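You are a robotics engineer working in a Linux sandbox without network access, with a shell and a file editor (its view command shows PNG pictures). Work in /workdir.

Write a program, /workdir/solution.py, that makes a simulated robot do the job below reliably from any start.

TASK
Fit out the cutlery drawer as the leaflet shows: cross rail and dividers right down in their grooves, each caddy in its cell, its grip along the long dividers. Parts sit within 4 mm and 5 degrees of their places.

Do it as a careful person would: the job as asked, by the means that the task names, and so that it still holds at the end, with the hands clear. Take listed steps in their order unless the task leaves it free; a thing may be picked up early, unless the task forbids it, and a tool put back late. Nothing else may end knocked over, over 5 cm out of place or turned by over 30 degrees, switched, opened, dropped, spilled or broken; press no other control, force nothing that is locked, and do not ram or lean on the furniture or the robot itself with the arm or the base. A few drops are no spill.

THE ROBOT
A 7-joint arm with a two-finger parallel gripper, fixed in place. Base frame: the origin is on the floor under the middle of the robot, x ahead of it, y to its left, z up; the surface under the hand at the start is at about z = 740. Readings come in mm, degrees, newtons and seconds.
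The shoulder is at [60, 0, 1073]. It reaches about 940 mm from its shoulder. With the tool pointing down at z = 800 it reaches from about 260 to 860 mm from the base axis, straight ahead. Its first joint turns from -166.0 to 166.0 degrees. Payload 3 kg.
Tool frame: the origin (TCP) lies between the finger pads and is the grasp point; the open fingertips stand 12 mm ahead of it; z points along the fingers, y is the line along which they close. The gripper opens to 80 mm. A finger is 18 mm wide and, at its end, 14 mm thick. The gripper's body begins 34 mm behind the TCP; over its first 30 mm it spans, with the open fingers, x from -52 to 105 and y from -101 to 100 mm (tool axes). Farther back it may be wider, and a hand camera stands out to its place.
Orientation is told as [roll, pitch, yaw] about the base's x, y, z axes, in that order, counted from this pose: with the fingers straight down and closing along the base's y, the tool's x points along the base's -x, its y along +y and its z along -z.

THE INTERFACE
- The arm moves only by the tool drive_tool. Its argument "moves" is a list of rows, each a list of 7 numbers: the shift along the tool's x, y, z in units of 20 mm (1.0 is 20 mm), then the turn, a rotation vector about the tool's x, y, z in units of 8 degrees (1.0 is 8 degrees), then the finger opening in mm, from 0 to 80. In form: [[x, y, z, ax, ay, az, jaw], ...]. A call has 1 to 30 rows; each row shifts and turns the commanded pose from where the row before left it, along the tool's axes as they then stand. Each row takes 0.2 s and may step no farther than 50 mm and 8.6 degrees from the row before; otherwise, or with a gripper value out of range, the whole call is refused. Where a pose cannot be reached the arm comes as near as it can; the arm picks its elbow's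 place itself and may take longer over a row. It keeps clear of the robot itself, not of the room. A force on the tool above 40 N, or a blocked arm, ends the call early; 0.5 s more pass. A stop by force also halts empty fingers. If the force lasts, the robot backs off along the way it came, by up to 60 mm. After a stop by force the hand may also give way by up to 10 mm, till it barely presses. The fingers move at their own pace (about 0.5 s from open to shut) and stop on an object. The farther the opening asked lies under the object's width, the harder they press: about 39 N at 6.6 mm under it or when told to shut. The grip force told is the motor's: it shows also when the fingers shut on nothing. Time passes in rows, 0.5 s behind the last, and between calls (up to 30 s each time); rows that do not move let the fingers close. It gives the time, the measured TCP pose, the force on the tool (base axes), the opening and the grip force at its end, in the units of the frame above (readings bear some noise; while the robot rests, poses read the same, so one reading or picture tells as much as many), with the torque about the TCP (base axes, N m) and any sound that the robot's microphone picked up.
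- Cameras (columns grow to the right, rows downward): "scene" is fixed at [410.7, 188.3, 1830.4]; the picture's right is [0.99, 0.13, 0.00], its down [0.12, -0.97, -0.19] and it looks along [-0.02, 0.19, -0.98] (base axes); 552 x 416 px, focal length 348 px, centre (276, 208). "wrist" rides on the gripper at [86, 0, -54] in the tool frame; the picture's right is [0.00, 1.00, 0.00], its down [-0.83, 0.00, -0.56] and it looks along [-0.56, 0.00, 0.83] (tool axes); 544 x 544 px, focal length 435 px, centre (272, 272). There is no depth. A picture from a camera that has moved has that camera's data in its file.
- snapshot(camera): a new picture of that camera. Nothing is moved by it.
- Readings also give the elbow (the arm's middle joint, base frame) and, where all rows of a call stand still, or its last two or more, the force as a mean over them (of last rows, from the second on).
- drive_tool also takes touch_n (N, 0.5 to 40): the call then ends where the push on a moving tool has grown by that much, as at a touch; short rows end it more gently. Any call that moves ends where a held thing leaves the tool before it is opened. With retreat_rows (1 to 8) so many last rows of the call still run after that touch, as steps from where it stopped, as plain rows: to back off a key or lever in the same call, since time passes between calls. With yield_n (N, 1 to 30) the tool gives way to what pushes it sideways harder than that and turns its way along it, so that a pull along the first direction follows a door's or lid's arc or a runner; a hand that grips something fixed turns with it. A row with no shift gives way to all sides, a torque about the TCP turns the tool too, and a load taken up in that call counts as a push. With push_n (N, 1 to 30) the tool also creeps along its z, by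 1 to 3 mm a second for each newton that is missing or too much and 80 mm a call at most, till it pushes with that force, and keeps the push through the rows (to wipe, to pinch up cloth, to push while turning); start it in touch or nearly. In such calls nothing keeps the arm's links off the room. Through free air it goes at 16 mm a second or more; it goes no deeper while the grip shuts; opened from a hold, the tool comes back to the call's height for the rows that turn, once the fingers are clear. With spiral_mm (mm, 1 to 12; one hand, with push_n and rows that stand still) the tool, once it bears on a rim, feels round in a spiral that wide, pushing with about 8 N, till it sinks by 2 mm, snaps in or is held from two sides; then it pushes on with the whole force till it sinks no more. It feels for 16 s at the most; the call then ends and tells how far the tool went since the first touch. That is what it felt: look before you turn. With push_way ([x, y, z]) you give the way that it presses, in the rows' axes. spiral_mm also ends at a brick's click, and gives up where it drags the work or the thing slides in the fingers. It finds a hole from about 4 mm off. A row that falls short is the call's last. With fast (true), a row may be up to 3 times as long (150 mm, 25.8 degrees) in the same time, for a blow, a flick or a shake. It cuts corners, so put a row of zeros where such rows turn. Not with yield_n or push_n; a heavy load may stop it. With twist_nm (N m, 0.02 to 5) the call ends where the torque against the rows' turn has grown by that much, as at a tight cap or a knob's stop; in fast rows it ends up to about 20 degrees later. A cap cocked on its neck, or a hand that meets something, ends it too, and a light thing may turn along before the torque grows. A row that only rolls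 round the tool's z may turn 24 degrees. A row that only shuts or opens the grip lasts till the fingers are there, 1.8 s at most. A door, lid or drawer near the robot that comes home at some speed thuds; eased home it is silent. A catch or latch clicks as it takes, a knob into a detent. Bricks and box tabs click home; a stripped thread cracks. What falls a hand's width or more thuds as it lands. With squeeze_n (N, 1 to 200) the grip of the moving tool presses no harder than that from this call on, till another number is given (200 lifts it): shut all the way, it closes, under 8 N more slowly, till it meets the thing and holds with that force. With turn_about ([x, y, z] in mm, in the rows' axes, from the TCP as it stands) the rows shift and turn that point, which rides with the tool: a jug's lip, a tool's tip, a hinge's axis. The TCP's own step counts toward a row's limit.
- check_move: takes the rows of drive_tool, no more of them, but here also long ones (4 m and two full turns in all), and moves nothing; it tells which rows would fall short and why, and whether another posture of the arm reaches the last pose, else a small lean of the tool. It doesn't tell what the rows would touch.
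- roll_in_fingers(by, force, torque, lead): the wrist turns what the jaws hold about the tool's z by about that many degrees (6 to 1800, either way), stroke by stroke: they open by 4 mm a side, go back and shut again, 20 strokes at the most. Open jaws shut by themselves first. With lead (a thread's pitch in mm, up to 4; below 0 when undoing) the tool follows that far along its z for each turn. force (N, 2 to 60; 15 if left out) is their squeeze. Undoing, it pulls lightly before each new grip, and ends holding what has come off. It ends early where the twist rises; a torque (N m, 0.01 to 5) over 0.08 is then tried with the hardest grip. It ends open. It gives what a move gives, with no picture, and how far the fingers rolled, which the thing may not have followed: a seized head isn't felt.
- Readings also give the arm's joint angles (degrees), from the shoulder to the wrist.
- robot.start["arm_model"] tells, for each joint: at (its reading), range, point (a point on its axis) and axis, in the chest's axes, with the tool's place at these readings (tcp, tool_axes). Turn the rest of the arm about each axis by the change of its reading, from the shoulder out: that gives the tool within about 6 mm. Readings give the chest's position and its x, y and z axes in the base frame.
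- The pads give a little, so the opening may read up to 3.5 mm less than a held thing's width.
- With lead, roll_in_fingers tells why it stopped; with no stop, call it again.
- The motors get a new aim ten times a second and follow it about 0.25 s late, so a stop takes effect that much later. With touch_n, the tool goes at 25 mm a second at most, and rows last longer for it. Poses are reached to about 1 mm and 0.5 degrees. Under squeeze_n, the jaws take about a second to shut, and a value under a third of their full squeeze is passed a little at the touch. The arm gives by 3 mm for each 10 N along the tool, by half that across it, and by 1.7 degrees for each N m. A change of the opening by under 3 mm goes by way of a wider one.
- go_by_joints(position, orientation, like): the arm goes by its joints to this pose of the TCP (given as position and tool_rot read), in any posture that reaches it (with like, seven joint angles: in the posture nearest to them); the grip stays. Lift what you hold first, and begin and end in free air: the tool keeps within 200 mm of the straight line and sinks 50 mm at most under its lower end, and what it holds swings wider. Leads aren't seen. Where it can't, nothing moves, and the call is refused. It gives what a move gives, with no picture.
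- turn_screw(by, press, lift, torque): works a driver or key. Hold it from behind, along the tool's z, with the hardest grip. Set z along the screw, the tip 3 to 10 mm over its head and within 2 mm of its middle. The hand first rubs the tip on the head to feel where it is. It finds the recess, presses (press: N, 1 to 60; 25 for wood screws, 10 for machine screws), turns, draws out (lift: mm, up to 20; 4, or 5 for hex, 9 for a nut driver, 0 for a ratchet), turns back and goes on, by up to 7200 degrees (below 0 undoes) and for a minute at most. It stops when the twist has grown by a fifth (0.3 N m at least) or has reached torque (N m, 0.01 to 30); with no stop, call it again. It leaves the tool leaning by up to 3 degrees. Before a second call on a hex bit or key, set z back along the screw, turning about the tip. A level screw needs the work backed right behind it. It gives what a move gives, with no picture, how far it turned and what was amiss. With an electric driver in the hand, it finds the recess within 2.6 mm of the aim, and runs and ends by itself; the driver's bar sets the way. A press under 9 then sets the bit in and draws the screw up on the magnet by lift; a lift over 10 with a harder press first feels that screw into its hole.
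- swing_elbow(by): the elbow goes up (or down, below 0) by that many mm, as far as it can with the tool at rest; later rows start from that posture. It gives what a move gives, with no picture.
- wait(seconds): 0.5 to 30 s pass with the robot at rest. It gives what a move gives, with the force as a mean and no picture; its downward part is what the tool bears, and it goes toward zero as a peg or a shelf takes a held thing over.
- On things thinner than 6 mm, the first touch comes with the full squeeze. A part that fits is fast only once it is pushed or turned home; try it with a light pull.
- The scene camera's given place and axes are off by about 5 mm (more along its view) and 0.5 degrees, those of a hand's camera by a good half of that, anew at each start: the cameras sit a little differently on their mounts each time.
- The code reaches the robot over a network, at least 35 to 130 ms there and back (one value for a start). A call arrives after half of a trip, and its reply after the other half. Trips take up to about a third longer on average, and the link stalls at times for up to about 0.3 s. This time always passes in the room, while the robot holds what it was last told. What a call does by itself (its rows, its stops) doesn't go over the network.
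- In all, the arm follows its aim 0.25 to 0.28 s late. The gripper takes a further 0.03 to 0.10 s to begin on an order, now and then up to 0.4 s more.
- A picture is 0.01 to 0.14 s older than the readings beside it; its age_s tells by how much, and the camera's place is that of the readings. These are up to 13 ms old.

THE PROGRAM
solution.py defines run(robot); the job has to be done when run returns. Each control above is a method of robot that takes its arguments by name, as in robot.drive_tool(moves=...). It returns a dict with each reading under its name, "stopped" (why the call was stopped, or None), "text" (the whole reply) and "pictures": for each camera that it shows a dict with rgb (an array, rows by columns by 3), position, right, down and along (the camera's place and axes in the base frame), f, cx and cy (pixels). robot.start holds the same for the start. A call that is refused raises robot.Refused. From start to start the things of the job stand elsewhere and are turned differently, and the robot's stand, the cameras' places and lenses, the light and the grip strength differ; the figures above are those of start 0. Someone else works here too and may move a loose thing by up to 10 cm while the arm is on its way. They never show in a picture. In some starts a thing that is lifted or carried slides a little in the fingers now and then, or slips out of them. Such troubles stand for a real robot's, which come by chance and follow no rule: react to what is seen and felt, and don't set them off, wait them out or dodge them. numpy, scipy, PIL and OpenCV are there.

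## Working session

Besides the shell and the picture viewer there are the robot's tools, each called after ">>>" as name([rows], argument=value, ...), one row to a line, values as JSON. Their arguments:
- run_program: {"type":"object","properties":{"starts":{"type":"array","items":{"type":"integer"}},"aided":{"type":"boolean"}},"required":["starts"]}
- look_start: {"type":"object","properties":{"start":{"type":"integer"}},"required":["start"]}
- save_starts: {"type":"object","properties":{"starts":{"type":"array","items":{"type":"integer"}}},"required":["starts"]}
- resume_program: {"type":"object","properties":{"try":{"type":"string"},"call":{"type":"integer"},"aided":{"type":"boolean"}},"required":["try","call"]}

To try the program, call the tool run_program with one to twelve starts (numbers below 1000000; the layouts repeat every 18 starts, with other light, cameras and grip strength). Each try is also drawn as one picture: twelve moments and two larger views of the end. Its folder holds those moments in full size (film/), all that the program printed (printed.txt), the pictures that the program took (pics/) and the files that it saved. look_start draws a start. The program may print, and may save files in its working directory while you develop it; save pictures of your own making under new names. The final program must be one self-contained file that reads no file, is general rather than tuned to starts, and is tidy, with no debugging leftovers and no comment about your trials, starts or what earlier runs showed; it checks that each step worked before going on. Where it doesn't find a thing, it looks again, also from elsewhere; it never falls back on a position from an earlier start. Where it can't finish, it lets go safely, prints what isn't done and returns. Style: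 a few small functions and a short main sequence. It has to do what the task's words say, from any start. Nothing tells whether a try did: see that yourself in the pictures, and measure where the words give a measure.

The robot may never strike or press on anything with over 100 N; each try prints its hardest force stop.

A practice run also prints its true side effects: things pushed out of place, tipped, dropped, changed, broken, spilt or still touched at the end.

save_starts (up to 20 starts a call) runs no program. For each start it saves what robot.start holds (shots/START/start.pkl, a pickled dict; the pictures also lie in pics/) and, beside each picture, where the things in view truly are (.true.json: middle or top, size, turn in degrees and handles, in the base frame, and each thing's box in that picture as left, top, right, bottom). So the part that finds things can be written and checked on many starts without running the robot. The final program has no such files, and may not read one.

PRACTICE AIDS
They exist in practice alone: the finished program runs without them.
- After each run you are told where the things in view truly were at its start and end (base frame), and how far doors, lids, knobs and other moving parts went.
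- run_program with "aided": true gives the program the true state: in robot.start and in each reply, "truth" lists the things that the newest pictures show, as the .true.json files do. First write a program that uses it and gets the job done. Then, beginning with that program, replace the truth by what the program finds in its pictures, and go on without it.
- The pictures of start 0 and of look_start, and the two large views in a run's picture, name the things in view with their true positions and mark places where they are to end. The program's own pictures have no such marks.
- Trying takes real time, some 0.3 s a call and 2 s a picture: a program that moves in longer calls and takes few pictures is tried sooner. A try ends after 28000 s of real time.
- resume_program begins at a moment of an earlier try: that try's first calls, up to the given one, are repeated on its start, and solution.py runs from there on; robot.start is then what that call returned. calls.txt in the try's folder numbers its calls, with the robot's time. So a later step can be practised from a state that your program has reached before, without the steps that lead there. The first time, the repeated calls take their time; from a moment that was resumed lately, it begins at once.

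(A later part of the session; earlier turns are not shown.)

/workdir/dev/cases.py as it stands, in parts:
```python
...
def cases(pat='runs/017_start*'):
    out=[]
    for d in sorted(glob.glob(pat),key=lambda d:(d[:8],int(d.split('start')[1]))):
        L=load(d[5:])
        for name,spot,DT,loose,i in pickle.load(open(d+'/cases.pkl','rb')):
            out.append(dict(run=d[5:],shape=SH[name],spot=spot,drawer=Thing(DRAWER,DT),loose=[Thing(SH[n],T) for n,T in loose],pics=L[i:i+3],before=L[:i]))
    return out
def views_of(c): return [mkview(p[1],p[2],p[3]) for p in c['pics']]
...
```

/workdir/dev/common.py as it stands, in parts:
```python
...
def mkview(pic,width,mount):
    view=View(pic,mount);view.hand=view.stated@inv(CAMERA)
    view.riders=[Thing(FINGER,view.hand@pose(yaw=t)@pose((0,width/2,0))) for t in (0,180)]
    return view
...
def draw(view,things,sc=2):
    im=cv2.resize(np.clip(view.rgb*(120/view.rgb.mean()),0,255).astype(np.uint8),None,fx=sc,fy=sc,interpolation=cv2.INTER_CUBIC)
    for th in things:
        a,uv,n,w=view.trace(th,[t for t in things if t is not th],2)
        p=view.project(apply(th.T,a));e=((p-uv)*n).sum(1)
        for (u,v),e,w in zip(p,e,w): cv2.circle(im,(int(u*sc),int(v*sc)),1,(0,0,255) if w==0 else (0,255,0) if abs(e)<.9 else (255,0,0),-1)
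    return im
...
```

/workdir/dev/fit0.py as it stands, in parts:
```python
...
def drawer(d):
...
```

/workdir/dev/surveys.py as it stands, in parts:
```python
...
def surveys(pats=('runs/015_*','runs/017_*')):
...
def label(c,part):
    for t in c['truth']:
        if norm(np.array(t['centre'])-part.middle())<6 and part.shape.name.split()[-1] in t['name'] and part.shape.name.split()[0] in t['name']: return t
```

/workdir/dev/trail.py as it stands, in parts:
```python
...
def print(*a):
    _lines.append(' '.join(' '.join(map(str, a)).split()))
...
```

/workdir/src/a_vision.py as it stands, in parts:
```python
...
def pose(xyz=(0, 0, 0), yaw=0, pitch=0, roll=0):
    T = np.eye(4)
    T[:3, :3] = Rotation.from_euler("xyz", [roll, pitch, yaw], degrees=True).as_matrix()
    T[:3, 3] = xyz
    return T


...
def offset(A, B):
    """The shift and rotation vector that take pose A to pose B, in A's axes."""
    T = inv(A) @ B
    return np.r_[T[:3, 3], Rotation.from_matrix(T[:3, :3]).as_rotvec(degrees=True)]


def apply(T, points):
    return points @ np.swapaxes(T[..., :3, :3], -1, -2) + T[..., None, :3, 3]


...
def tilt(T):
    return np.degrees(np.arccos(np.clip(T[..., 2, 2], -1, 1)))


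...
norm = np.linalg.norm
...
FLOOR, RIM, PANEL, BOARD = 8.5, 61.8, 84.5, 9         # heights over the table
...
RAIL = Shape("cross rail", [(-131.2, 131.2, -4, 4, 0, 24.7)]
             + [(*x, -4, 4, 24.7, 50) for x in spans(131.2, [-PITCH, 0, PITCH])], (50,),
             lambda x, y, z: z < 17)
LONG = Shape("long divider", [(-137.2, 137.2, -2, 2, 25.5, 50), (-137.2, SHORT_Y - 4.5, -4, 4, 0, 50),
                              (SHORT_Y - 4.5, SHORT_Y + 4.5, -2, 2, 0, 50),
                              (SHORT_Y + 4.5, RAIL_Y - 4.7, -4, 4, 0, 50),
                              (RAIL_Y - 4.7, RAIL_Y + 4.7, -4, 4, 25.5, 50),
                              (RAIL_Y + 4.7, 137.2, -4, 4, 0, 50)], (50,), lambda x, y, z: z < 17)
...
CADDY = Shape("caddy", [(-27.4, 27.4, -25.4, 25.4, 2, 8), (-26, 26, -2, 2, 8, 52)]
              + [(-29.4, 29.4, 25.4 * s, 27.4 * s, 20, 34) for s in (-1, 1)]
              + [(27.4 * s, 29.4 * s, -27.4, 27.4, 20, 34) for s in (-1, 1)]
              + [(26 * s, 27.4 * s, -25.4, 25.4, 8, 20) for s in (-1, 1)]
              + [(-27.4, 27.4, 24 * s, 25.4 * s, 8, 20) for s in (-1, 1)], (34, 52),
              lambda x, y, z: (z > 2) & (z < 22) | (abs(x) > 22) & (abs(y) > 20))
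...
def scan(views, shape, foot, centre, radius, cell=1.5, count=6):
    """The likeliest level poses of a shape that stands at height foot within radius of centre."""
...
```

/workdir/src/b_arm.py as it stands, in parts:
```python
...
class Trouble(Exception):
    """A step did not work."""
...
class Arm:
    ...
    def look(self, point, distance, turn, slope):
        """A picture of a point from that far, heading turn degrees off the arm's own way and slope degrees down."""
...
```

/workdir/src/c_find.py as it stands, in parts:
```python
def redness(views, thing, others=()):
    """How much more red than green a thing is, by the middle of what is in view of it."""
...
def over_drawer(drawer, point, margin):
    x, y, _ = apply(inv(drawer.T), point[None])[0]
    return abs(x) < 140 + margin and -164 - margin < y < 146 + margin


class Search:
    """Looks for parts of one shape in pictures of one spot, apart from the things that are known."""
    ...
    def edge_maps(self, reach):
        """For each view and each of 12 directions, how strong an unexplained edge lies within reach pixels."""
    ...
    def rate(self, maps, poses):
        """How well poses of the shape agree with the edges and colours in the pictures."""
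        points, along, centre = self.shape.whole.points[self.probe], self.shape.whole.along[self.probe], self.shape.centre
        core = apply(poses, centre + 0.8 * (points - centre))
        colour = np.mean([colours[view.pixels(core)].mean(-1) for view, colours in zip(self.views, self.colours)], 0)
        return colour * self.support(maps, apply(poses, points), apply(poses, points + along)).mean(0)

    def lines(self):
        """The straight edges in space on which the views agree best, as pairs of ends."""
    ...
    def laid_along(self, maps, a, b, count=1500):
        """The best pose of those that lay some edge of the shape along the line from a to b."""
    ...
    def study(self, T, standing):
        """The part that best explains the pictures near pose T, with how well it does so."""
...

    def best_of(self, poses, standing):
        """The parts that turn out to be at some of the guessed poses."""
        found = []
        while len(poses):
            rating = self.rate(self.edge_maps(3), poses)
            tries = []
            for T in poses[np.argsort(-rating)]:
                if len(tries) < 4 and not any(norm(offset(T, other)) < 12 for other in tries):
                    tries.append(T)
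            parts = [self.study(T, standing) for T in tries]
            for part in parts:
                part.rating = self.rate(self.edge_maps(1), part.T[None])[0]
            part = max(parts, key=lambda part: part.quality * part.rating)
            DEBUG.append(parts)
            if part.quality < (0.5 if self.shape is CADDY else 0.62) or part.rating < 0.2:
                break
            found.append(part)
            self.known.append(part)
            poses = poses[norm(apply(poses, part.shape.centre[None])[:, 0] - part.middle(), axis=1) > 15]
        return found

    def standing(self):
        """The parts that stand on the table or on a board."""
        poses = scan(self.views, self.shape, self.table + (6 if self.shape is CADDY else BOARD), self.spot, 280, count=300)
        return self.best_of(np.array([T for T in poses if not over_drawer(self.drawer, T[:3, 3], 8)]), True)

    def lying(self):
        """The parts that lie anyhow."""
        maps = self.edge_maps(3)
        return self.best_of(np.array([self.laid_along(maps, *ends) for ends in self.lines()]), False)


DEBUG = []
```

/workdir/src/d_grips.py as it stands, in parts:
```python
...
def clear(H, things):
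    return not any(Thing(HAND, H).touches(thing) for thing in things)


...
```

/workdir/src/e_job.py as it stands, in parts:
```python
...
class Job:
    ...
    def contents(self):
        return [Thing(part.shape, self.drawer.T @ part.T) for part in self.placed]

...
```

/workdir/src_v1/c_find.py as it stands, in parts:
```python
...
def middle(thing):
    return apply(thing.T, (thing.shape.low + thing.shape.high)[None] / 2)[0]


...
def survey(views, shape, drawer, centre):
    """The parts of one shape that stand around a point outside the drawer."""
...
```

```bash
cd /workdir && cat src/e_job.py
```

```text
# ---------------------------------------------------------------- the job

PLAN = [(RAIL, [("wood", pose((0, RAIL_Y, FLOOR)))]),
        (LONG, [("wood", pose((x, 0, FLOOR), 90)) for x in (0, -PITCH, PITCH)]),
        (SHORT, [("wood", pose((x, SHORT_Y, FLOOR))) for x in (-33, 33)]),
        (CADDY, [(colour, pose((x, CELL_Y, FLOOR), 90))
                 for colour, x in (("green", -99), ("white", -33), ("white", 33), ("green", 99))])]


class Job:
    def __init__(self, arm):
        self.arm, self.drawer = arm, find_drawer(arm)
        self.table = self.drawer.T[2, 3]
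        self.placed = []        # the parts that are in, in the drawer's frame
        self.loose = []         # the parts seen standing about
        self.held = None        # the part in the fingers, in the hand's frame
        self.lost = None        # the last part handled, where it was last known to be
        self.chance = np.random.default_rng(0)

    def contents(self):
        return [Thing(part.shape, self.drawer.T @ part.T) for part in self.placed]

    def things(self):
        return [self.drawer, *self.contents(), *self.loose]

    # ------------------------------------------------------------ the drawer

    def sight_drawer(self, views):
        """Corrects the drawer's pose by new pictures; seeks it anew if it has been moved."""
        for view in views:
            view.riders += [Thing(self.held.shape, view.hand @ self.held.T)] if self.held else []
        before = self.drawer.T
        quality = fit(views, self.drawer, [2, 2, 0, 0, 0, 1], self.contents(), reaches=(8, 5, 3, 2, 2))
        print('  drawer', round(quality, 2), offset(before, self.drawer.T))
        if quality < 0.6:
            self.drawer = find_drawer(self.arm, self.placed)

    def view_drawer(self):
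        view = self.arm.look(apply(self.drawer.T, np.array([[0, 15, 40]]))[0], 300, 40, 62)
        self.sight_drawer([view])
        return view

    def draw_near(self):
        """Pulls the empty drawer a little nearer if its far places are beyond the arm."""
        arm, T = self.arm, self.drawer.T
        lack = max(norm(((T @ slot)[:3, 3] - SHOULDER)[:2]) - (838 if shape is CADDY else 783)
                   for shape, slots in PLAN for _, slot in slots)
        if lack > 0:
            near_wall = T if (T[:3, 3] - SHOULDER) @ T[:3, 1] > 0 else T @ HALF_TURN
            start, touch, end = (near_wall @ pose((33, y, RIM - 5), 90) for y in (-105, -125, -125 - min(lack, 40)))
            arm.jaw = 4
            arm.go(raised(start, 80))
            arm.go(start, step=20)
            arm.move(touch, step=5)
            arm.move(end, step=4)
            print('  pulled', lack, arm.wrench.ravel(), arm.stopped)
            arm.go(arm.H @ pose((8, 0, 0)))
            arm.go(raised(arm.H, 80))
            self.drawer = find_drawer(arm, self.placed)

    # ------------------------------------------------------------ finding the next part

    def seek(self, shape, colours):
        """The next part of a kind: the one that was dropped, else the best seen beside the drawer."""
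        sides = sorted(apply(self.drawer.T, np.array([[330, 0, 40], [-330, 0, 40]])), key=bearing,
                       reverse=shape in (RAIL, LONG))
        if self.lost:
            spot, self.lost = self.lost.middle(), None
            part = self.hunt(shape, spot)
            if part:
                return part
        for spot in [None, *sides]:
            if spot is not None:
                self.arm.jaw, turn = 80, self.chance.uniform(-25, 25)
                views = [self.arm.look(spot, 420, turn + side, 70) for side in (-40, 50)]
                self.loose = survey(views, shape, self.drawer, spot)
                print('seek', shape.name, [(p.colour, p.all, p.middle()) for p in self.loose])
            parts = [part for part in self.loose if part.shape is shape and part.colour in colours]
            if parts:
                part = max(parts, key=lambda part: part.quality)
                self.loose.remove(part)
                return part
        for spot in (self.drawer.middle(), *sides):
            part = self.hunt(shape, spot)
            if part:
                return part
        raise Trouble(f"no {shape.name} is found")

    def hunt(self, shape, spot):
        self.arm.jaw, turn = 80, self.chance.uniform(-25, 25)
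        spot = np.r_[spot[:2], self.table + 30]
        views = [self.arm.look(spot, 420, turn + side, slope) for side, slope in ((-50, 60), (10, 85), (70, 60))]
        return None

    # ------------------------------------------------------------ gripping

    def homes(self, shape, slot, grip):
        """The hand poses that would put a part so gripped in its slot, the best first."""
        ends = [self.drawer.T @ slot @ turn @ inv(grip) for turn in [np.eye(4), HALF_TURN][:1 if shape is LONG else 2]]
        ends = [H for H in ends if reachable(H) and reachable(raised(H, 130)) and clear(H, [self.drawer, *self.contents()])]
        return sorted(ends, key=lambda H: abs(twist(H) + 25) - 400 * (shape is CADDY) * (H[:3, 0] @ self.drawer.T[:3, 1]))

    def top_grip(self, part, slot):
        """The best grip that takes a standing part straight to its slot, if there is one."""
        if tilt(part.T) > (15 if part.shape is CADDY else 3):
            return None
        options = [(cost + abs(twist(part.T @ inv(grip)) + 25) / 200, grip) for cost, grip in top_grips(part.shape)]
        for _, grip in sorted(options, key=lambda option: option[0]):
            H = part.T @ inv(grip)
            if (reachable(H) and reachable(raised(H, 100)) and clear(H, [part, *self.things()])
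                    and Thing(HAND, H).lowest() > self.table + 28 and self.homes(part.shape, slot, grip)):
                return grip
        return None

    def grasp(self, part, grip, width):
        """Shuts the fingers on a part and checks that it is between them."""
        self.arm.set_jaw(0)
        print('  grip', self.arm.width, self.arm.wrench.ravel())
        if abs(self.arm.width - width + 0.3) > 2 + width / 25:
            self.loose = []
            self.arm.set_jaw(min(80, self.arm.width + 14))
            raise Trouble(f"the fingers missed the {part.shape.name}")
        self.held = Thing(part.shape, grip, part.colour)

    def pick(self, part, slot):
        """Takes a close look at a standing part, grips it and lifts it. Returns its marks in the hand."""
        arm, shape = self.arm, part.shape
        arm.jaw, H = 17 if shape is CADDY else 22, part.T @ inv(self.top_grip(part, slot))
        arm.go(raised(H, 100))
        arm.go(H @ pose((0, 0, 75)))
        view, before = arm.snap(), part.T
        if shape is CADDY:
            wander([view], part, [2, 2, 3, 4, 4, 2], self.things(), blurs=(5, 4, 3, 2, 1.5))
            quality = fit([view], part, [3, 3, 3, 5, 5, 3], self.things(), reaches=(6, 4, 3, 2))
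        else:
            foot = min(self.table + np.array([0, BOARD, PANEL]), key=lambda z: abs(z - part.T[2, 3]))
            part.T = pose((*part.T[:2, 3], foot), heading(part.T))
            quality = fit([view], part, [3, 3, 0, 0, 0, 2], self.things(), reaches=(8, 6, 4, 3, 2))
        print('  close', round(quality, 2), part.middle(), tilt(part.T), 'moved', offset(before, part.T))
        grip = self.top_grip(part, slot)
        if quality < 0.5 or grip is None:
            self.loose = []
            raise Trouble(f"the {shape.name} isn't where it was")
        H = part.T @ inv(grip)
        arm.go(H @ pose((0, 0, 75)))
        arm.go(H @ pose((0, 0, 25)), exact=True)
        if not arm.move(H, touch_n=6):
            self.loose = []
            raise Trouble("the hand met something")
        self.grasp(part, motion(offset(arm.H, H) * [1, 0, 1, 0, 1, 0]) @ grip, 4 if shape is CADDY else 8)
        view = arm.snap()
        if shape is not CADDY:
            part.T = view.hand @ self.held.T
            fit([view], part, [0, 1, 0, 0, 0, 0], reaches=(10, 6, 4))
            self.held.T = inv(view.hand) @ part.T
        print('  held', offset(np.eye(4), self.held.T))
        arm.go(raised(arm.H, 105), step=25)
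        return marks(view, shape, self.held.T)

    # ------------------------------------------------------------ standing a part up anew

    def route(self, H):
        """The way down to a hand pose. A hand that is to lean far is turned high over the table."""
        if tilt(H) < 30:
            return [raised(H, 105)]
        hub = (pose(SHOULDER, bearing(self.drawer.T[:3, 3])) @ pose((500, 0, 90)))[:3, 3]
        turned = pose(hub - H[:3, 3]) @ H
        above = [raised(H, dz) for dz in (260, 180) if reachable(raised(H, dz))] + [raised(H, 105)]
        return [pose(hub, twist(turned) + bearing(hub) + 45), turned, above[0]]

    def has_room(self, H, width, part):
        """Whether the open hand can get to pose H at a part."""
        before, tips = H @ pose((0, 0, 60)), fingers(H, min(80, width + 14), FINGERTIP)
        return (all(map(reachable, (H, before, raised(H, 105))))
                and min(tip.lowest() for tip in tips) > part.lowest() - 1 and Thing(HAND, H).lowest() > self.table + 10
                and clear(H, [part, *self.things()]) and clear(before, self.things())
                and not any(tip.touches(thing) for tip in tips for thing in self.things()))

    def turn_for(self, part, stands):
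        """A grip by which a part can be taken and set down on one of the stands."""
        grips = sorted(any_grips(part), key=lambda grip: grip[0] + self.chance.uniform(0, 12))
        grips = itertools.islice((grip for grip in grips if self.has_room(grip[1], grip[3], part)), 250)
        options = [(cost + tilt(T @ inv(grip)), H, grip, width, T) for cost, H, grip, width in grips
                   for T in self.drawer.T @ stands if tilt(T @ inv(grip)) < 100]
        checks = 0
        for _, H, grip, width, T in sorted(options, key=lambda option: option[0]):
            if checks < 60 and self.has_room(T @ inv(grip), width, Thing(part.shape, T)):
                checks += 1
                if all(self.arm.can_follow([*self.route(H @ pose((0, 0, 60))), H]) for H in (T @ inv(grip), H)):
                    yield H, grip, width, T

    def restand(self, part):
        """Stands a part that is awry or far off upright on the drawer's front panel, in one turn or two."""
        upright, halfway = upright_stands(part.shape), halfway_stands(part.shape)
        turns = itertools.chain(
            ([turn] for turn in self.turn_for(part, upright)),
            ([first, second] for stand in halfway
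             for second in itertools.islice(self.turn_for(Thing(part.shape, self.drawer.T @ stand), upright), 1)
             for first in self.turn_for(part, [stand])))
        turns = next(turns, None)
        if not turns:
            raise Trouble(f"the {part.shape.name} is out of reach")
        for H, grip, width, T in turns:
            print('  turn', width, tilt(H), tilt(T @ inv(grip)), offset(np.eye(4), inv(grip)), offset(self.drawer.T, T))
            self.arm.jaw, self.lost = min(80, width + 14), Thing(part.shape, H @ grip)
            for A in (*self.route(H @ pose((0, 0, 60))), H @ pose((0, 0, 60)), H @ pose((0, 0, 25))):
                self.arm.go(A)
            self.arm.move(H, step=2.5, touch_n=5)
            self.grasp(part, grip, width)
            for A in self.route(H)[::-1]:
                self.arm.go(A, step=25)
            self.set_down(T)

    def set_down(self, T):
        """Sets the held part down at pose T, pressing it lightly onto what bears it, and draws the hand back."""
        arm, H = self.arm, T @ inv(self.held.T)
        for A in (*self.route(H), raised(H, 30)):
            arm.go(A, step=25)
        if arm.move(raised(H, -15), step=2, touch_n=5):
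            raise Trouble("nothing bears the part")
        print('  set down', offset(H, arm.H), arm.wrench.ravel())
        self.lost, self.held = Thing(self.held.shape, T), None
        arm.set_jaw(min(80, arm.width + 14))
        arm.go(arm.H @ pose((0, 0, 60)), step=15)
        for A in self.route(arm.H)[::-1]:
            arm.go(A)

    # ------------------------------------------------------------ putting a part in

    def exact_slot(self, shape, slot):
        """A slot's pose in the drawer, given the play of the parts that it is made of."""
        if shape is LONG:
            return pose((self.placed[0].T[:3, 3] - [0, RAIL_Y, FLOOR]) * [0.5, 0.5, 0]) @ slot
        if shape is SHORT:
            grooves = [(part.T @ pose((SHORT_Y, 0, 0)))[:3, 3] for part in self.placed if part.shape is LONG]
            left, right = sorted((at for at in grooves if abs(at[0] - slot[0, 3]) < 40), key=lambda at: at[0])
            return pose((*(left + right)[:2] / 2, FLOOR), np.degrees(np.arctan2(*(right - left)[1::-1])))
        return slot

    def put(self, slot, seen):
        """Carries the held part to its slot, checks that it hasn't slid in the fingers, and seats it."""
        arm, held, shape = self.arm, self.held, self.held.shape
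        H = self.homes(shape, slot, held.T)[0]
        arm.go(raised(pose(self.drawer.T[:3, :3] @ (-slot[:3, 3] * [0.5, 1, 0])) @ H, 130))
        views = [arm.snap()]
        arm.go(raised(H, 85))
        views.append(arm.snap())
        now = marks(views[-1], shape, held.T)
        shifts = [abs(now.get(point, 99) - miss) for point, miss in seen.items()]
        print('  width', arm.width, 'marks', np.array(shifts) if shape is not CADDY else '')
        if arm.width < 2:
            raise Trouble(f"the {shape.name} slipped out")
        if shape is CADDY:
            held.T = in_hand(views[-1], shape, held.T)
        elif shifts and np.median(shifts) > 3:
            raise Trouble(f"the {shape.name} slid in the fingers")
        self.sight_drawer(views)
        homes = self.homes(shape, self.exact_slot(shape, slot), held.T)
        if not homes:
            raise Trouble(f"the {shape.name} can't be put in as it is held")
        Seating(arm, shape, homes[0] @ held.T, held.T).run()
        self.lost, self.held = Thing(shape, self.drawer.T @ slot), None
        arm.set_jaw(16)
        arm.go(raised(arm.H, 90), step=20)

    def inspect(self, shape, slot):
        """Checks by eye that a part sits in its slot, and notes where the parts in the drawer now are."""
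        self.arm.jaw = 80
        self.placed.append(Thing(shape, slot))
        view = self.view_drawer()
        things = self.contents()
        for part, thing in zip(self.placed, things):
            quality = fit([view], thing, [1, 0.5, 2, 0.3, 1, 0.3], [self.drawer, *(t for t in things if t is not thing)])
            part.T = inv(self.drawer.T) @ thing.T
        miss = abs(offset(slot, self.placed[-1].T))
        print('    inspect', shape.name, round(quality, 2), miss)
        if quality < 0.4 or norm(miss[:3]) > 3.5 or norm(miss[3:]) > 3:
            self.placed.pop()
            raise Trouble(f"the {shape.name} doesn't sit right")
        self.lost = None

    def free_hand(self):
        """After a step has failed: draws the hand back and stands what it still holds on the front panel."""
        arm = self.arm
        if self.held and arm.width < 2:
            self.lost, self.held = Thing(self.held.shape, arm.H @ self.held.T), None
        if not self.held:
            arm.move(arm.H @ pose((0, 0, 30)), step=15)
        for H in self.route(arm.H)[::-1]:
            arm.go(H, step=20)
        if self.held:
            if arm.width < 10:
                self.held.T = in_hand(arm.snap(), self.held.shape, self.held.T)
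            self.view_drawer()
            stands = [T for T in self.drawer.T @ upright_stands(self.held.shape) if reachable(T @ inv(self.held.T))]
            if not stands:
                raise Trouble("there is no place to set the part down")
            self.set_down(min(stands, key=lambda T: tilt(T @ inv(self.held.T)) + abs(twist(T @ inv(self.held.T))) / 9))

    def fill(self, shape, slots):
        """Puts in the parts of one kind; False if that fails time and again."""
        slots, failures = list(slots), 0
        while slots and failures < 10:
            try:
                if failures and self.trouble:
                    self.trouble = None
                    self.free_hand()
                colours = [colour for colour, _ in slots]
                part = self.seek(shape, colours)
                index = colours.index(part.colour)
                slot = slots[index][1]
                print('PART', shape.name, part.colour)
                if self.top_grip(part, slot) is None:
                    self.restand(part)
                    continue
                self.put(slot, self.pick(part, slot))
                self.inspect(shape, slot)
                del slots[index]
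            except Trouble as trouble:
                print('TROUBLE', trouble)
                self.trouble, failures = trouble, failures + 1
        return not slots


def run(robot):
    job = Job(Arm(robot))
    job.draw_near()
    for shape, slots in PLAN:
        if not job.fill(shape, slots):
            return
```

```bash
cd /workdir && for f in common cases surveys t_survey t_hunt drop dump; do echo "## $f"; cat dev/$f.py; done; ls runs; ls src_v1; wc -l src_v1/*
```

```text
## common
import sys,time,pickle,json,glob
src=''.join(open(f).read() for f in sorted(glob.glob('src/*.py')))
exec(compile(src,'solution','exec'))
np.set_printoptions(suppress=True,linewidth=220,precision=1)
def mkview(pic,width,mount):
    view=View(pic,mount);view.hand=view.stated@inv(CAMERA)
    view.riders=[Thing(FINGER,view.hand@pose(yaw=t)@pose((0,width/2,0))) for t in (0,180)]
    return view
def truth(s):
    seen={}
    for c in ('scene','wrist'):
        for t in json.load(open(f'shots/{s%18}/pics/000_{c}.true.json'))['things']: seen[(t['name'],tuple(t['centre']))]=t
    return list(seen.values())
from PIL import Image
def draw(view,things,sc=2):
    im=cv2.resize(np.clip(view.rgb*(120/view.rgb.mean()),0,255).astype(np.uint8),None,fx=sc,fy=sc,interpolation=cv2.INTER_CUBIC)
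    for th in things:
        a,uv,n,w=view.trace(th,[t for t in things if t is not th],2)
        p=view.project(apply(th.T,a));e=((p-uv)*n).sum(1)
        for (u,v),e,w in zip(p,e,w): cv2.circle(im,(int(u*sc),int(v*sc)),1,(0,0,255) if w==0 else (0,255,0) if abs(e)<.9 else (255,0,0),-1)
    return im
def load(run):
    L=pickle.load(open(f'runs/{run}/log.pkl','rb'))
    for l in L:
        if l[1]['rgb'].ndim<3: l[1]['rgb']=cv2.imdecode(l[1]['rgb'],1)
    return L
## cases
exec(open('dev/common.py').read())
SH={s.name:s for s in (RAIL,LONG,SHORT,CADDY)}
def cases(pat='runs/017_start*'):
    out=[]
    for d in sorted(glob.glob(pat),key=lambda d:(d[:8],int(d.split('start')[1]))):
        L=load(d[5:])
        for name,spot,DT,loose,i in pickle.load(open(d+'/cases.pkl','rb')):
            out.append(dict(run=d[5:],shape=SH[name],spot=spot,drawer=Thing(DRAWER,DT),loose=[Thing(SH[n],T) for n,T in loose],pics=L[i:i+3],before=L[:i]))
    return out
def views_of(c): return [mkview(p[1],p[2],p[3]) for p in c['pics']]
def sheet(ims,cols,out):
    h,w=ims[0].shape[:2]; M=np.zeros((h*((len(ims)+cols-1)//cols),w*cols,3),np.uint8)
    for k,im in enumerate(ims): M[k//cols*h:k//cols*h+h,k%cols*w:k%cols*w+w]=im
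    Image.fromarray(M).save(out)
## surveys
exec(open('dev/cases.py').read())
import re
def surveys(pats=('runs/015_*','runs/017_*')):
    out=[]
    for pat in pats:
      for d in sorted(glob.glob(pat)):
        lines=open(d+'/log.txt').read().split('\n'); L=None; idx=[]; DT=None
        for l in lines:
            if l.startswith('#'): idx.append(int(l[1:]))
            m=re.match(r'drawer [\d.]+ \[(.*?)\] ([-\d.]+) mount',l)
            if m: DT=pose([float(x) for x in m[1].split()],float(m[2]))
            if l.startswith('seek'):
                L=L or load(d[5:]); pics=[L[i] for i in idx[-2:]]
                tr={}
                for p in pics:
                    for t in p[4] or []: tr[(t['name'],tuple(t['centre']))]=t
                out.append(dict(run=d[5:],i=idx[-2],shape=SH[re.match(r'seek (.*?) \[',l)[1]],pics=pics,drawer=Thing(DRAWER,DT),truth=list(tr.values())))
    return out
def spot_of(c):
    v=views_of(c)[0]; o=v.T[:3,3]; a=v.T[:3,2]; p=o+a*(780-o[2])/a[2]
    return min(apply(c['drawer'].T,np.array([[330,0,40],[-330,0,40]])),key=lambda s:norm(s-p))
def label(c,part):
    for t in c['truth']:
        if norm(np.array(t['centre'])-part.middle())<6 and part.shape.name.split()[-1] in t['name'] and part.shape.name.split()[0] in t['name']: return t
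## t_survey
exec(open('dev/surveys.py').read())
import multiprocessing as mp
S=[c for c in surveys() if c['shape'].name[0:2] in sys.argv[1].split(',')]
def one(k):
    c=S[k]; t0=time.time(); views=views_of(c); drawer=c['drawer']; DEBUG.clear()
    L=load(c['run']); drawer.redness=redness([mkview(p[1],p[2],L[6][3]) for p in L[1:6]],drawer)
    F=Search(views,c['shape'],spot_of(c),[drawer]).standing()
    n=sum(c['shape'].name in t['name'] and not over_drawer(drawer,np.array(t['centre']),0) for t in c['truth'])
    f=lambda p:'%s%d/%d%s'%('T' if label(c,p) and (p.colour=='wood' or p.colour in label(c,p)['name']) else 'F',100*p.quality,100*p.rating,'(%d)'%(100*p.tint) if p.shape is CADDY else '')
    return '%s %d n=%d %s | %s %.0fs'%(c['run'][1:].replace('start',''),c['i'],n,' '.join(map(f,F)),f(max(DEBUG[-1],key=lambda p:p.quality*p.rating)),time.time()-t0)
with mp.Pool(2) as P:
    for r in P.imap(one,range(len(S))): print(r)
## t_hunt
exec(open('dev/surveys.py').read()); exec(open('dev/hunt.py').read())
C=cases(); ims=[]
for k,c in enumerate(C):
    if c['shape'] not in (RAIL,LONG): continue
    t0=time.time(); views=views_of(c); known=[c['drawer']]; table=c['drawer'].T[2,3]; sh=c['shape'].whole
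    tr=[t for p in c['pics'] for t in p[4] if t['name'].endswith(sh.name)]
    E=lines(views,[nearness(v,known,1) for v in views],table,np.r_[c['spot'][:2],table+40],260,50); t1=time.time()
    G=guesses(views,[nearness(v,known,3) for v in views],sh,E[:60],table); t2=time.time()
    def near(T):
        t=min(tr,key=lambda t:norm(np.array(t['centre'])-Thing(sh,T).middle())); d=norm(np.array(t['centre'])-Thing(sh,T).middle())
        return '%d%s'%(d,'' if t['tilt']==0 and t['centre'][2]==774 and k!=3 else '*')
    print(k,len(E),'%.1f %.1f'%(t1-t0,t2-t1),' '.join('%.2f:%s'%(s,near(T)) for s,T in G[:14]))
## drop


# dataset: pick one part, let it fall on the way, take the hunt views
def _drop_run(robot):
    seed = int(abs(robot.start['pictures']['scene']['rgb'].astype(int).sum())) % 100000
    rng = np.random.default_rng(seed)
    job = Job(Arm(robot)); arm = job.arm
    cases = []
    for shape in [(RAIL, LONG)[rng.integers(2)], SHORT, CADDY]:
        slots = dict(PLAN)[shape]
        try:
            job.loose = []
            part = job.seek(shape, [c for c, _ in slots])
            slot = [s for c, s in slots if c == part.colour][0]
            if job.top_grip(part, slot) is None: continue
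            job.pick(part, slot)
            H = job.homes(shape, slot, job.held.T)[0]
            path = between(arm.H, raised(pose(job.drawer.T[:3, :3] @ (-slot[:3, 3] * [0.5, 1, 0])) @ H, 130), 45)
            k = rng.integers(1, len(path) + 1)
            arm.aim = arm.H
            rows = arm.rows(path[:k + 2], 2)
            for r in rows[k - 1:]: r[6] = 14.
            arm.note(robot.drive_tool(moves=rows))
            spot = (arm.H @ job.held.T)[:3, 3]; job.held = None
            robot.wait(seconds=1)
            print('DROP', shape.name, k, len(path), spot)
            cases.append((shape.name, spot, job.drawer.T, [(p.shape.name, p.T) for p in job.loose], len(_log)))
            job.hunt(shape, spot)
        except Trouble as t:
            print('TROUBLE', t); job.held = None; arm.set_jaw(20); arm.go(raised(arm.H, 60))
    pickle.dump(cases, open('cases.pkl', 'wb'))
run = _drop_run
## dump
import sys,pickle,cv2,numpy as np
from PIL import Image,ImageDraw
# usage: dump.py run out cols scale idx...
run,out,cols,sc=sys.argv[1],sys.argv[2],int(sys.argv[3]),float(sys.argv[4])
log=pickle.load(open(f'runs/{run}/log.pkl','rb'))
idx=[int(i) for i in sys.argv[5:]] or range(len(log))
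S=int(544*sc);M=Image.new('RGB',(S*cols,S*((len(idx)+cols-1)//cols)))
for k,i in enumerate(idx):
    a=log[i][1]['rgb'];a=np.asarray(a if a.ndim==3 else cv2.imdecode(a,1),float);im=Image.fromarray(np.clip(a*110/a.mean(),0,255).astype('uint8')).resize((S,S),Image.LANCZOS)
    ImageDraw.Draw(im).text((4,4),str(i),fill=(0,255,255));M.paste(im,(k%cols*S,k//cols*S))
M.save(out);print(len(log))
002_start1
003_start4
004_start4
005_start4
006_start4
007_start0
007_start12
007_start14
007_start2
007_start3
007_start7
008_start4
009_start4
010_start4
011_start4
012_start4
013_start4
014_start0
014_start1
014_start2
014_start3
015_start10
015_start11
015_start12
015_start13
015_start14
015_start15
015_start16
015_start5
015_start6
015_start7
015_start8
015_start9
016_start0
017_start0
017_start1
017_start10
017_start11
017_start12
017_start2
017_start3
017_start4
017_start5
017_start6
017_start8
017_start9
a_vision.py
b_arm.py
c_find.py
c_seat.py
d_job.py
  280 src_v1/a_vision.py
  125 src_v1/b_arm.py
   57 src_v1/c_find.py
   88 src_v1/c_seat.py
  207 src_v1/d_job.py
  757 total
```

View /workdir/start0/pics/000_scene.png

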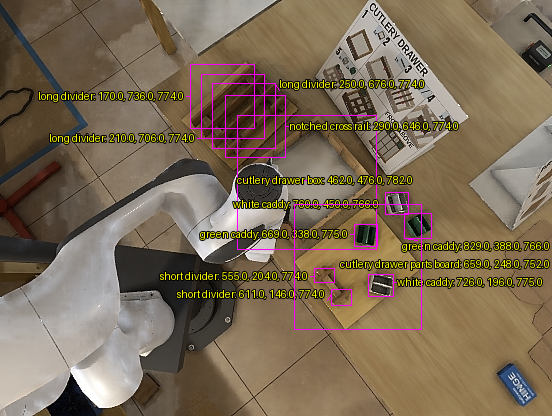

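```bash
cd /workdir && export OMP_NUM_THREADS=1 && time timeout 570 python3 dev/t_survey.py ca
```

```text
15_10 44 n=4 T87/64(-19) T85/59(-21) T70/64(-68) T66/62(-73) | F35/23(-18) 42s
15_11 45 n=4 T79/59(-18) F70/63(-20) T69/62(-62) T67/59(-71) F53/32(-19) | F44/22(-18) 51s
15_12 45 n=4 T82/62(-20) T80/54(-17) T68/61(-67) T67/53(-74) | F40/30(-18) 36s
15_12 53 n=3 T82/58(-17) T85/56(-18) T77/56(-75) | F40/30(-17) 31s
15_13 42 n=4 T83/61(-20) T85/57(-20) T71/64(-67) T73/60(-71) | F37/12(-71) 39s
15_14 42 n=4 T84/61(-16) T76/58(-65) T67/57(-69) T70/51(-21) | F44/22(-16) 35s
15_14 50 n=3 T85/57(-16) T72/59(-70) T79/20(-16) F56/24(-16) | F61/16(-82) 33s
15_14 62 n=1 T67/60(-69) | F57/15(-16) 16s
15_14 64 n=1 T68/60(-70) | F42/26(-16) 14s
15_15 48 n=4 T87/59(-18) T68/63(-69) T67/61(-62) T83/46(-18) F64/28(-16) | F37/31(-19) 45s
15_16 42 n=4 T84/63(-20) T85/61(-22) T69/65(-66) T72/60(-71) | F46/24(-18) 35s
15_5 46 n=4 T75/68(-63) T79/64(-22) T77/57(-17) T68/55(-74) | F47/28(-17) 35s
15_8 42 n=4 T86/66(-18) T83/62(-22) T69/61(-61) T63/65(-67) | F46/29(-20) 36s
17_0 20 n=4 T89/67(-19) T73/58(-21) T69/61(-64) T71/57(-72) | F47/5(-43) 38s
17_1 20 n=4 T80/65(-20) T66/67(-66) T82/53(-20) T63/64(-75) F57/26(-15) | F45/19(-16) 47s
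17_10 20 n=4 T89/62(-19) T70/60(-66) T63/60(-72) T63/58(-21) | F42/13(-16) 37s
17_11 20 n=4 T86/65(-20) T82/62(-18) T70/62(-73) T68/58(-59) | F49/21(-19) 35s
17_12 20 n=4 T86/64(-19) T82/53(-17) T67/58(-70) T70/52(-73) | F42/29(-17) 36s
17_2 20 n=4 T81/67(-69) T80/60(-21) T81/58(-23) T70/59(-71) | F70/11(-23) 39s
17_3 20 n=4 T85/65(-19) T79/64(-20) T66/67(-58) T71/53(-73) | F47/18(-55) 35s
17_4 20 n=4 T69/67(-67) T81/57(-17) T75/52(-19) T64/54(-66) | F46/28(-19) 35s
17_5 22 n=4 T83/65(-20) T69/64(-66) T77/52(-17) T63/63(-77) F53/26(-17) F55/20(-17) | F37/25(-19) 55s
17_6 20 n=4 T82/63(-20) T71/70(-68) T80/61(-19) T72/54(-72) | F47/15(-54) 37s
17_8 20 n=4 T90/68(-18) T79/61(-22) T73/63(-61) T69/63(-66) | F46/24(-20) 33s
17_9 20 n=4 T84/59(-22) T73/61(-71) T69/60(-72) T61/55(-21) | F35/12(-12) 33s
real	7m49.628s
user	13m23.274s
sys	0m9.045s
```

```bash
cd /workdir && cat src_v1/c_find.py; sed -n 1,70p src_v1/d_job.py
```

```text
def colour_of(views, thing):
    """Green, white or wood, going by the upper edges of the thing."""
    shape = thing.shape
    points = apply(thing.T, np.linspace([-20, 0, shape.high[2]], [20, 0, shape.high[2]], 20))
    if shape is CADDY:
        points = np.vstack([points, *(apply(thing.T, np.linspace([-20, y, 34], [20, y, 34], 20)) for y in (-26.5, 26.5))])
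    pixels = np.vstack([sample(view.rgb, view.project(points)[None])[0][view.sees(points)] for view in views])
    red, green, blue = np.median(pixels, 0) + 1 if len(pixels) else (1, 1, 1)
    thing.rgb = (red, green, blue)
    return "green" if green > 1.05 * red else "white" if blue > 0.68 * red else "wood"


def study(views, shape, T, others=()):
    """The part that best explains the pictures near pose T, and how well it does so."""
    if shape is CADDY:
        guesses = [(CADDY, T @ turn) for turn in (np.eye(4), pose(yaw=90))]
        spread, hold = [2, 2, 4, 6, 6, 3], [5, 5, 5, 8, 8, 5]
    else:
        guesses = [(SHORT, T)] if shape is SHORT else [(RAIL, T), (LONG, T), (LONG, T @ HALF_TURN)]
        spread, hold = [4, 1.5, 1, 0, 0, 30 / shape.high[0]], [5, 5, 2, 0.3, 0.3, 2]
    found = []
    for shape, T in guesses:
        part = Thing(shape, T)
        wander(views, part, spread, others, blurs=(2.5, 2, 1.5, 1, 1))
        part.quality = fit(views, part, hold, others, reaches=(3, 2, 2))
        found.append(part)
    part = max(found, key=lambda part: part.quality)
    part.all = [round(float(p.quality), 2) for p in found]
    part.colour = colour_of(views, part)
    return part


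def middle(thing):
    return apply(thing.T, (thing.shape.low + thing.shape.high)[None] / 2)[0]


def over_drawer(drawer, T, margin):
    x, y, _ = (inv(drawer.T) @ T)[:3, 3]
    return abs(x) < 140 + margin and -164 - margin < y < 146 + margin


def survey(views, shape, drawer, centre):
    """The parts of one shape that stand around a point outside the drawer."""
    found, tries = [], 0
    for T in scan(views, shape, drawer.T[2, 3] + (6 if shape is CADDY else BOARD), centre, 280, count=60):
        near = [apply(inv(part.T), T[None, :3, 3])[0] for part in found]
        if (over_drawer(drawer, T, 12) or any(abs(x) < 2 * shape.high[0] and abs(y) < 30 for x, y, _ in near)
                or (colour_of(views, Thing(shape, T)) == "wood") == (shape is CADDY)):
            continue
        part, tries = study(views, shape, T, [drawer, *found]), tries + 1
        if part.quality > (0.56 if shape is CADDY else 0.68):
            found.append(part)
        if tries - len(found) > 4:
            break
    return [part for part in found if part.shape is shape]


# ---------------------------------------------------------------- the job

HAND = np.array([(x, y, 32) for x in range(-54, 55, 9) for y in np.linspace(-103, 103, 27)]
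                + [(x, y, 32) for x in range(-108, -54, 9) for y in range(-32, 33, 8)], float)
LANDMARKS = {RAIL: [-131, -PITCH, 0, PITCH, 131], LONG: [-137, SHORT_Y, 137], SHORT: [-30, 30], CADDY: [-26, 26]}
PLAN = [(RAIL, [("wood", pose((0, RAIL_Y, FLOOR)))]),
        (LONG, [("wood", pose((x, 0, FLOOR), 90)) for x in (0, -PITCH, PITCH)]),
        (SHORT, [("wood", pose((x, SHORT_Y, FLOOR))) for x in (-33, 33)]),
        (CADDY, [(colour, pose((x, CELL_Y, FLOOR), 90))
                 for colour, x in (("green", -99), ("white", -33), ("white", 33), ("green", 99))])]


def clear(H, things):
    return not any(thing.shape.contains(apply(inv(thing.T) @ H, HAND)).any() for thing in things)


def grips(shape):
    """The ways to grip a part, as (cost, the hand's pose in the part's frame)."""
    depth = {SHORT: 6, CADDY: 7}.get(shape, 9)
    if shape is CADDY:
        ways = itertools.product((0, 180), [0], range(-20, 21, 4), range(-32, 33, 4))
    else:
        ways = itertools.product((0, 180), range(-100, 101, 4), range(-12, 13, 4), [0])
    for turn, along, lean, tip in ways:
        marks = (np.array(LANDMARKS[shape]) - along) * np.cos(np.radians(turn))
        if abs(along) < shape.high[0] - 27 and abs(marks).min() > 15 and ((-70 < marks) & (marks < -20)).any():
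            at = along, 0, shape.high[2] - depth + abs(tip) / 10
            yield abs(along) / 8 + abs(lean) + abs(tip), pose(at, turn, lean, tip), pose(at, turn, lean)


def marks(view, shape, grip):
    """How many pixels the cross edges on a held part's top lie off their places."""
    part = Thing(shape, view.hand @ grip)
    points, uv, normal, weight = view.trace(part, (), 8)
    miss = ((view.project(apply(part.T, points)) - uv) * normal).sum(1)
    return {tuple(point): miss for point, miss, normal, weight in zip(points, miss, normal, weight)
            if abs(normal[1]) > 0.95 and point[2] == shape.high[2] and weight > 0.3}


class Job:
    def __init__(self, arm):
        self.arm, self.drawer, self.placed, self.loose, self.searches = arm, find_drawer(arm), [], [], 0

    def contents(self):
        return [Thing(part.shape, self.drawer.T @ part.T) for part in self.placed]

    def seek(self, shape, colours):
        """The nearest loose part of a kind. Looks around the drawer if none is known."""
        sides = [(self.drawer.T @ pose((x, 0, 40)))[:3, 3] for x in (330, -330)]
        sides.sort(key=bearing, reverse=shape in (RAIL, LONG))
        for spot in [None, *sides, *sides]:
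            if spot is not None:
                self.arm.jaw, self.searches = 80, self.searches + 1
                turn = 25 * (self.searches % 3 - 1)
                views = [self.arm.look(spot, 420, turn + side, 70) for side in (-40, 50)]
                self.loose = survey(views, shape, self.drawer, spot)
                print('seek', shape.name, [(p.colour, p.all, middle(p)) for p in self.loose])
            parts = [part for part in self.loose if part.shape is shape and part.colour in colours]
            if parts:
                return min(parts, key=lambda part: norm(middle(part) - SHOULDER))
        raise Trouble(f"no {shape.name} is found")

    def homes(self, shape, slot, grip):
        """The hand poses that would put a part so gripped in its slot, the best first."""
        ends = [self.drawer.T @ slot @ turn @ inv(grip) for turn in [np.eye(4), HALF_TURN][:1 if shape is LONG else 2]]
        ends = [H for H in ends if reachable(H) and reachable(raised(H, 130)) and clear(H, [self.drawer, *self.contents()])]
        return sorted(ends, key=lambda H: abs(angles(H)[0] - bearing(H[:3, 3]) - 20)
                      - 400 * (shape is CADDY) * (H[:3, 0] @ self.drawer.T[:3, 1]))
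```

```bash
cd /workdir && for d in runs/014_* runs/015_*; do echo "$d: $(grep -c seated $d/log.txt) $(grep -i -m3 -E 'TROUBLE|slip' $d/log.txt | cut -c1-90 | tr '\n' '|') $(tail -n 3 $d/printed.txt | cut -c1-150 | tr '\n' '|')"; done; (export OMP_NUM_THREADS=1; python3 dev/t_survey.py cr,lo > /tmp/crlo.txt 2>&1 &)
```

```text
runs/014_start0:       raise Trouble(f"the {shape.name} slipped out")|<run_path>.Trouble: the caddy slipped out||
runs/014_start1:       raise Trouble(f"the {self.shape.name} won't go in")|<run_path>.Trouble: the short divider won't go in||
runs/014_start2:       raise Trouble(f"the arm was stopped: {self.stopped}")|<run_path>.Trouble: the arm was stopped: stopped in row 7: the held thing left the tool; the commanded pose is now the measured one||
runs/014_start3:       seated [ 0.3 -0.3 -1.8  0.3 -0.3 -1.8] [0.1 0.1 0.5 0.1 0.  0.4]|  inspect drawer 0.88 [-0.1  0.1  0.   0.   0.   0. ]|     caddy 0.8 [ 99.8 102.8   7.8] [90.  -0.8  0.2]|
runs/015_start10: 10  10 seated; []|
runs/015_start11: 10 TROUBLE the short divider isn't where it was| 10 seated; ["the short divider isn't where it was"]|
runs/015_start12: 10 TROUBLE the short divider isn't where it was|TROUBLE the fingers missed the caddy| 10 seated; ["the short divider isn't where it was", 'the fingers missed the caddy']|
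runs/015_start13: 10  10 seated; []|
runs/015_start14: 9 TROUBLE the caddy isn't where it was|TROUBLE the caddy is out of reach|TROUBLE the caddy is out of reach| 9 seated; ["the caddy isn't where it was", 'the caddy is out of reach', 'the caddy is out of reach', 'the caddy is out of reach']|
runs/015_start15: 8 TROUBLE the short divider isn't where it was|TROUBLE the short divider isn't where it was|TROUBLE the arm was stopped: stopped in row 7: the held thing left the tool; the commanded| 8 seated; ["the short divider isn't where it was", "the short divider isn't where it was", 'the arm was stopped: stopped in row 7: the held thing left|
runs/015_start16: 10  10 seated; []|
runs/015_start5: 10  10 seated; []|
runs/015_start6: 1 TROUBLE the long divider won't go in| 1 seated; ["the long divider won't go in"]|
runs/015_start7: 0 TROUBLE the cross rail is out of reach|TROUBLE the cross rail is out of reach|TROUBLE the cross rail is out of reach| 0 seated; ['the cross rail is out of reach', 'the cross rail is out of reach', 'the cross rail is out of reach', 'the cross rail is out of reach']|
runs/015_start8: 10  10 seated; []|
runs/015_start9: 1 TROUBLE the long divider won't go in| 1 seated; ["the long divider won't go in"]|grep: runs/014_start0/log.txt: No such file or directory
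grep: runs/014_start0/log.txt: No such file or directory
grep: runs/014_start1/log.txt: No such file or directory
grep: runs/014_start1/log.txt: No such file or directory
grep: runs/014_start2/log.txt: No such file or directory
grep: runs/014_start2/log.txt: No such file or directory
grep: runs/014_start3/log.txt: No such file or directory
grep: runs/014_start3/log.txt: No such file or directory
```

```bash
cd /workdir && python3 - <<'EOF'
import re
p='src/c_find.py'; s=open(p).read()
a=s.index('    def best_of'); 
s=s[:a]+'''    def best_of(self, poses, standing):
        """The parts that turn out to be at some of the guessed poses."""
        found = []
        while len(poses):
            tries, maps = [], self.edge_maps(1)
            for T in poses[np.argsort(-self.rate(self.edge_maps(3), poses))]:
                if len(tries) < 4 and not any(norm(offset(T, other)) < 12 for other in tries):
                    tries.append(T)
            parts = [self.study(T, standing) for T in tries]
            for part in parts:
                part.rating = self.rate(maps, part.T[None])[0]
                part.merit = part.quality * part.rating
            part = max(parts, key=lambda part: part.merit)
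            DEBUG.append(parts)
            if part.merit < 0.22:
                break
            found.append(part)
            self.known.append(part)
            poses = poses[norm(apply(poses, part.shape.centre[None])[:, 0] - part.middle(), axis=1) > 15]
        return found

    def standing(self):
        """The parts that stand on the table or on a board."""
        poses = scan(self.views, self.shape, self.table + (6 if self.shape is CADDY else BOARD), self.spot, 280, count=300)
        return self.best_of(np.array([T for T in poses if not over_drawer(self.drawer, T[:3, 3], 8)]), True)

    def lying(self, guess):
        """The parts that lie anyhow."""
        maps = self.edge_maps(3)
        return self.best_of(np.array([guess, *(self.laid_along(maps, *ends) for ends in self.lines())]), False)


DEBUG = []
'''
open('/tmp/c_find_new.py','w').write(s)
EOF
cat > dev/t_lying.py <<'EOF'
exec(open('dev/surveys.py').read())
import multiprocessing as mp
C=cases()
sel=[int(a) for a in sys.argv[1:]] or range(len(C))
def one(k):
    c=C[k]; t0=time.time(); views=views_of(c); drawer=c['drawer']; DEBUG.clear()
    L=c['before']; drawer.redness=redness([mkview(p[1],p[2],L[6][3]) for p in L[1:6]],drawer)
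    tr={}
    for p in c['pics']:
        for t in p[4] or []: tr[(t['name'],tuple(t['centre']))]=t
    c['truth']=list(tr.values())
    S=Search(views,c['shape'],np.r_[c['spot'][:2],drawer.T[2,3]+35],[drawer])
    F=S.standing(); t1=time.time(); G=S.lying(pose(c['spot']))
    f=lambda p:'%s%d/%d%s'%('T' if label(c,p) and (p.colour=='wood' or p.colour in label(c,p)['name']) else 'F',100*p.quality,100*p.rating,'^%d'%tilt(p.T) if tilt(p.T)>3 else '')
    miss=[t for t in c['truth'] if c['shape'].name in t['name'] and not any(label(c,p) is t for p in F+G)]
    im=np.hstack([draw(v,[*F,*G],1) for v in views]); Image.fromarray(im).save(f'pics/lying{k}.png')
    return '%d %s %s: %s + %s | %s miss %s %.0f %.0fs'%(k,c['run'][9:],c['shape'].name[:2],' '.join(map(f,F)),' '.join(map(f,G)),f(max(DEBUG[-1],key=lambda p:p.merit)),[(int(norm(np.array(t['centre'][:2])-c['spot'][:2])),int(t['centre'][2]),t['tilt']) for t in miss],t1-t0,time.time()-t1)
with mp.Pool(2) as P:
    for r in P.imap(one,sel): print(r,flush=True)
EOF
sleep 500; cat /tmp/crlo.txt
```

```text
(no output)
```

```bash
cd /workdir && cp /tmp/c_find_new.py src/c_find.py && python3 - <<'EOF'
p='src/e_job.py'; s=open(p).read()
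a=s.index('    def seek('); b=s.index('    # ------------------------------------------------------------ gripping')
s=s[:a]+'''    def survey(self, shape, spot, awry):
        """Looks at a spot from three sides and notes the parts of one kind there, if need be also those that lie awry."""
        self.arm.jaw, turn = 80, self.chance.uniform(-25, 25)
        spot = np.r_[spot[:2], self.table + 35]
        views = [self.arm.look(spot, 420, turn + side, slope) for side, slope in ((-50, 65), (10, 85), (70, 65))]
        search = Search(views, shape, spot, [self.drawer, *self.contents()])
        self.loose = sorted(search.standing(), key=lambda part: -part.merit)
        if awry:
            self.loose = search.lying(self.lost.T if self.lost else pose(spot)) + self.loose
        print('seek', shape.name, awry, [(p.shape.name[:2], p.colour[:2], int(100 * p.quality), int(100 * p.rating), p.middle(), int(tilt(p.T))) for p in self.loose])

    def seek(self, shape, colours):
        """The next part of a kind: the one that was lost, else the one best seen beside the drawer."""
        sides = sorted(apply(self.drawer.T, np.array([[330, 0, 40], [-330, 0, 40]])), key=bearing,
                       reverse=shape in (RAIL, LONG))
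        around = apply(self.drawer.T, np.array([[0, 0, 0], [-260, 220, 0], [260, 220, 0], [-560, 50, 0], [560, 50, 0]]))
        spots = [(self.lost.middle(), True) if self.lost else None, *((spot, False) for spot in sides),
                 *((spot, True) for spot in (*sides, *around))]
        for spot in spots:
            if spot:
                self.survey(shape, *spot)
            for part in self.loose:
                if part.shape is shape and part.colour in colours:
                    self.loose.remove(part)
                    self.lost = part
                    return part
        raise Trouble(f"no {shape.name} is found")

'''+s[b:]
open(p,'w').write(s)
EOF
sleep 240; cat /tmp/crlo.txt
```

```text
(no output)
```

```bash
cd /workdir && export OMP_NUM_THREADS=1; ps aux | grep t_survey | head -3; cat > dev/prof.py <<'EOF'
exec(open('dev/surveys.py').read())
import cProfile,pstats
C=cases('runs/017_start0'); c=C[int(sys.argv[1])]; views=views_of(c); drawer=c['drawer']
L=c['before']; drawer.redness=redness([mkview(p[1],p[2],L[6][3]) for p in L[1:6]],drawer)
S=Search(views,c['shape'],np.r_[c['spot'][:2],drawer.T[2,3]+35],[drawer])
pr=cProfile.Profile(); pr.enable(); F=S.standing(); G=S.lying(pose(c['spot'])); pr.disable()
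print(c['shape'].name,len(F),len(G))
pstats.Stats(pr).sort_stats('tottime').print_stats(14)
EOF
timeout 500 python3 dev/prof.py 0 | cut -c1-130 | grep -v '^$'; cat /tmp/crlo.txt
```

```text
cross rail 2 1
         2775635 function calls (2775619 primitive calls) in 140.827 seconds
   Ordered by: internal time
   List reduced from 276 to 14 due to restriction <14>
   ncalls  tottime  percall  cumtime  percall filename:lineno(function)
   135535   29.394    0.000   29.394    0.000 {method 'reduce' of 'numpy.ufunc' objects}
    65292   18.109    0.000   18.454    0.000 solution:38(apply)
      468   15.601    0.033   16.316    0.035 solution:486(<genexpr>)
    27945   13.489    0.000   13.489    0.000 {built-in method numpy.array}
    24275   10.573    0.000   22.906    0.001 solution:177(project)
      112    9.961    0.089   71.798    0.641 solution:255(wander)
    16602    7.079    0.000   36.432    0.002 solution:86(hides)
     3432    6.031    0.002    6.031    0.002 {GaussianBlur}
     3434    3.191    0.001    3.191    0.001 {method 'copy' of 'numpy.ndarray' objects}
     1716    2.247    0.001   11.468    0.007 solution:154(blurred)
      369    1.565    0.004    1.565    0.004 {built-in method scipy.fft._pocketfft.pypocketfft.c2c}
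     2847    1.353    0.000   40.266    0.014 solution:186(sees)
```

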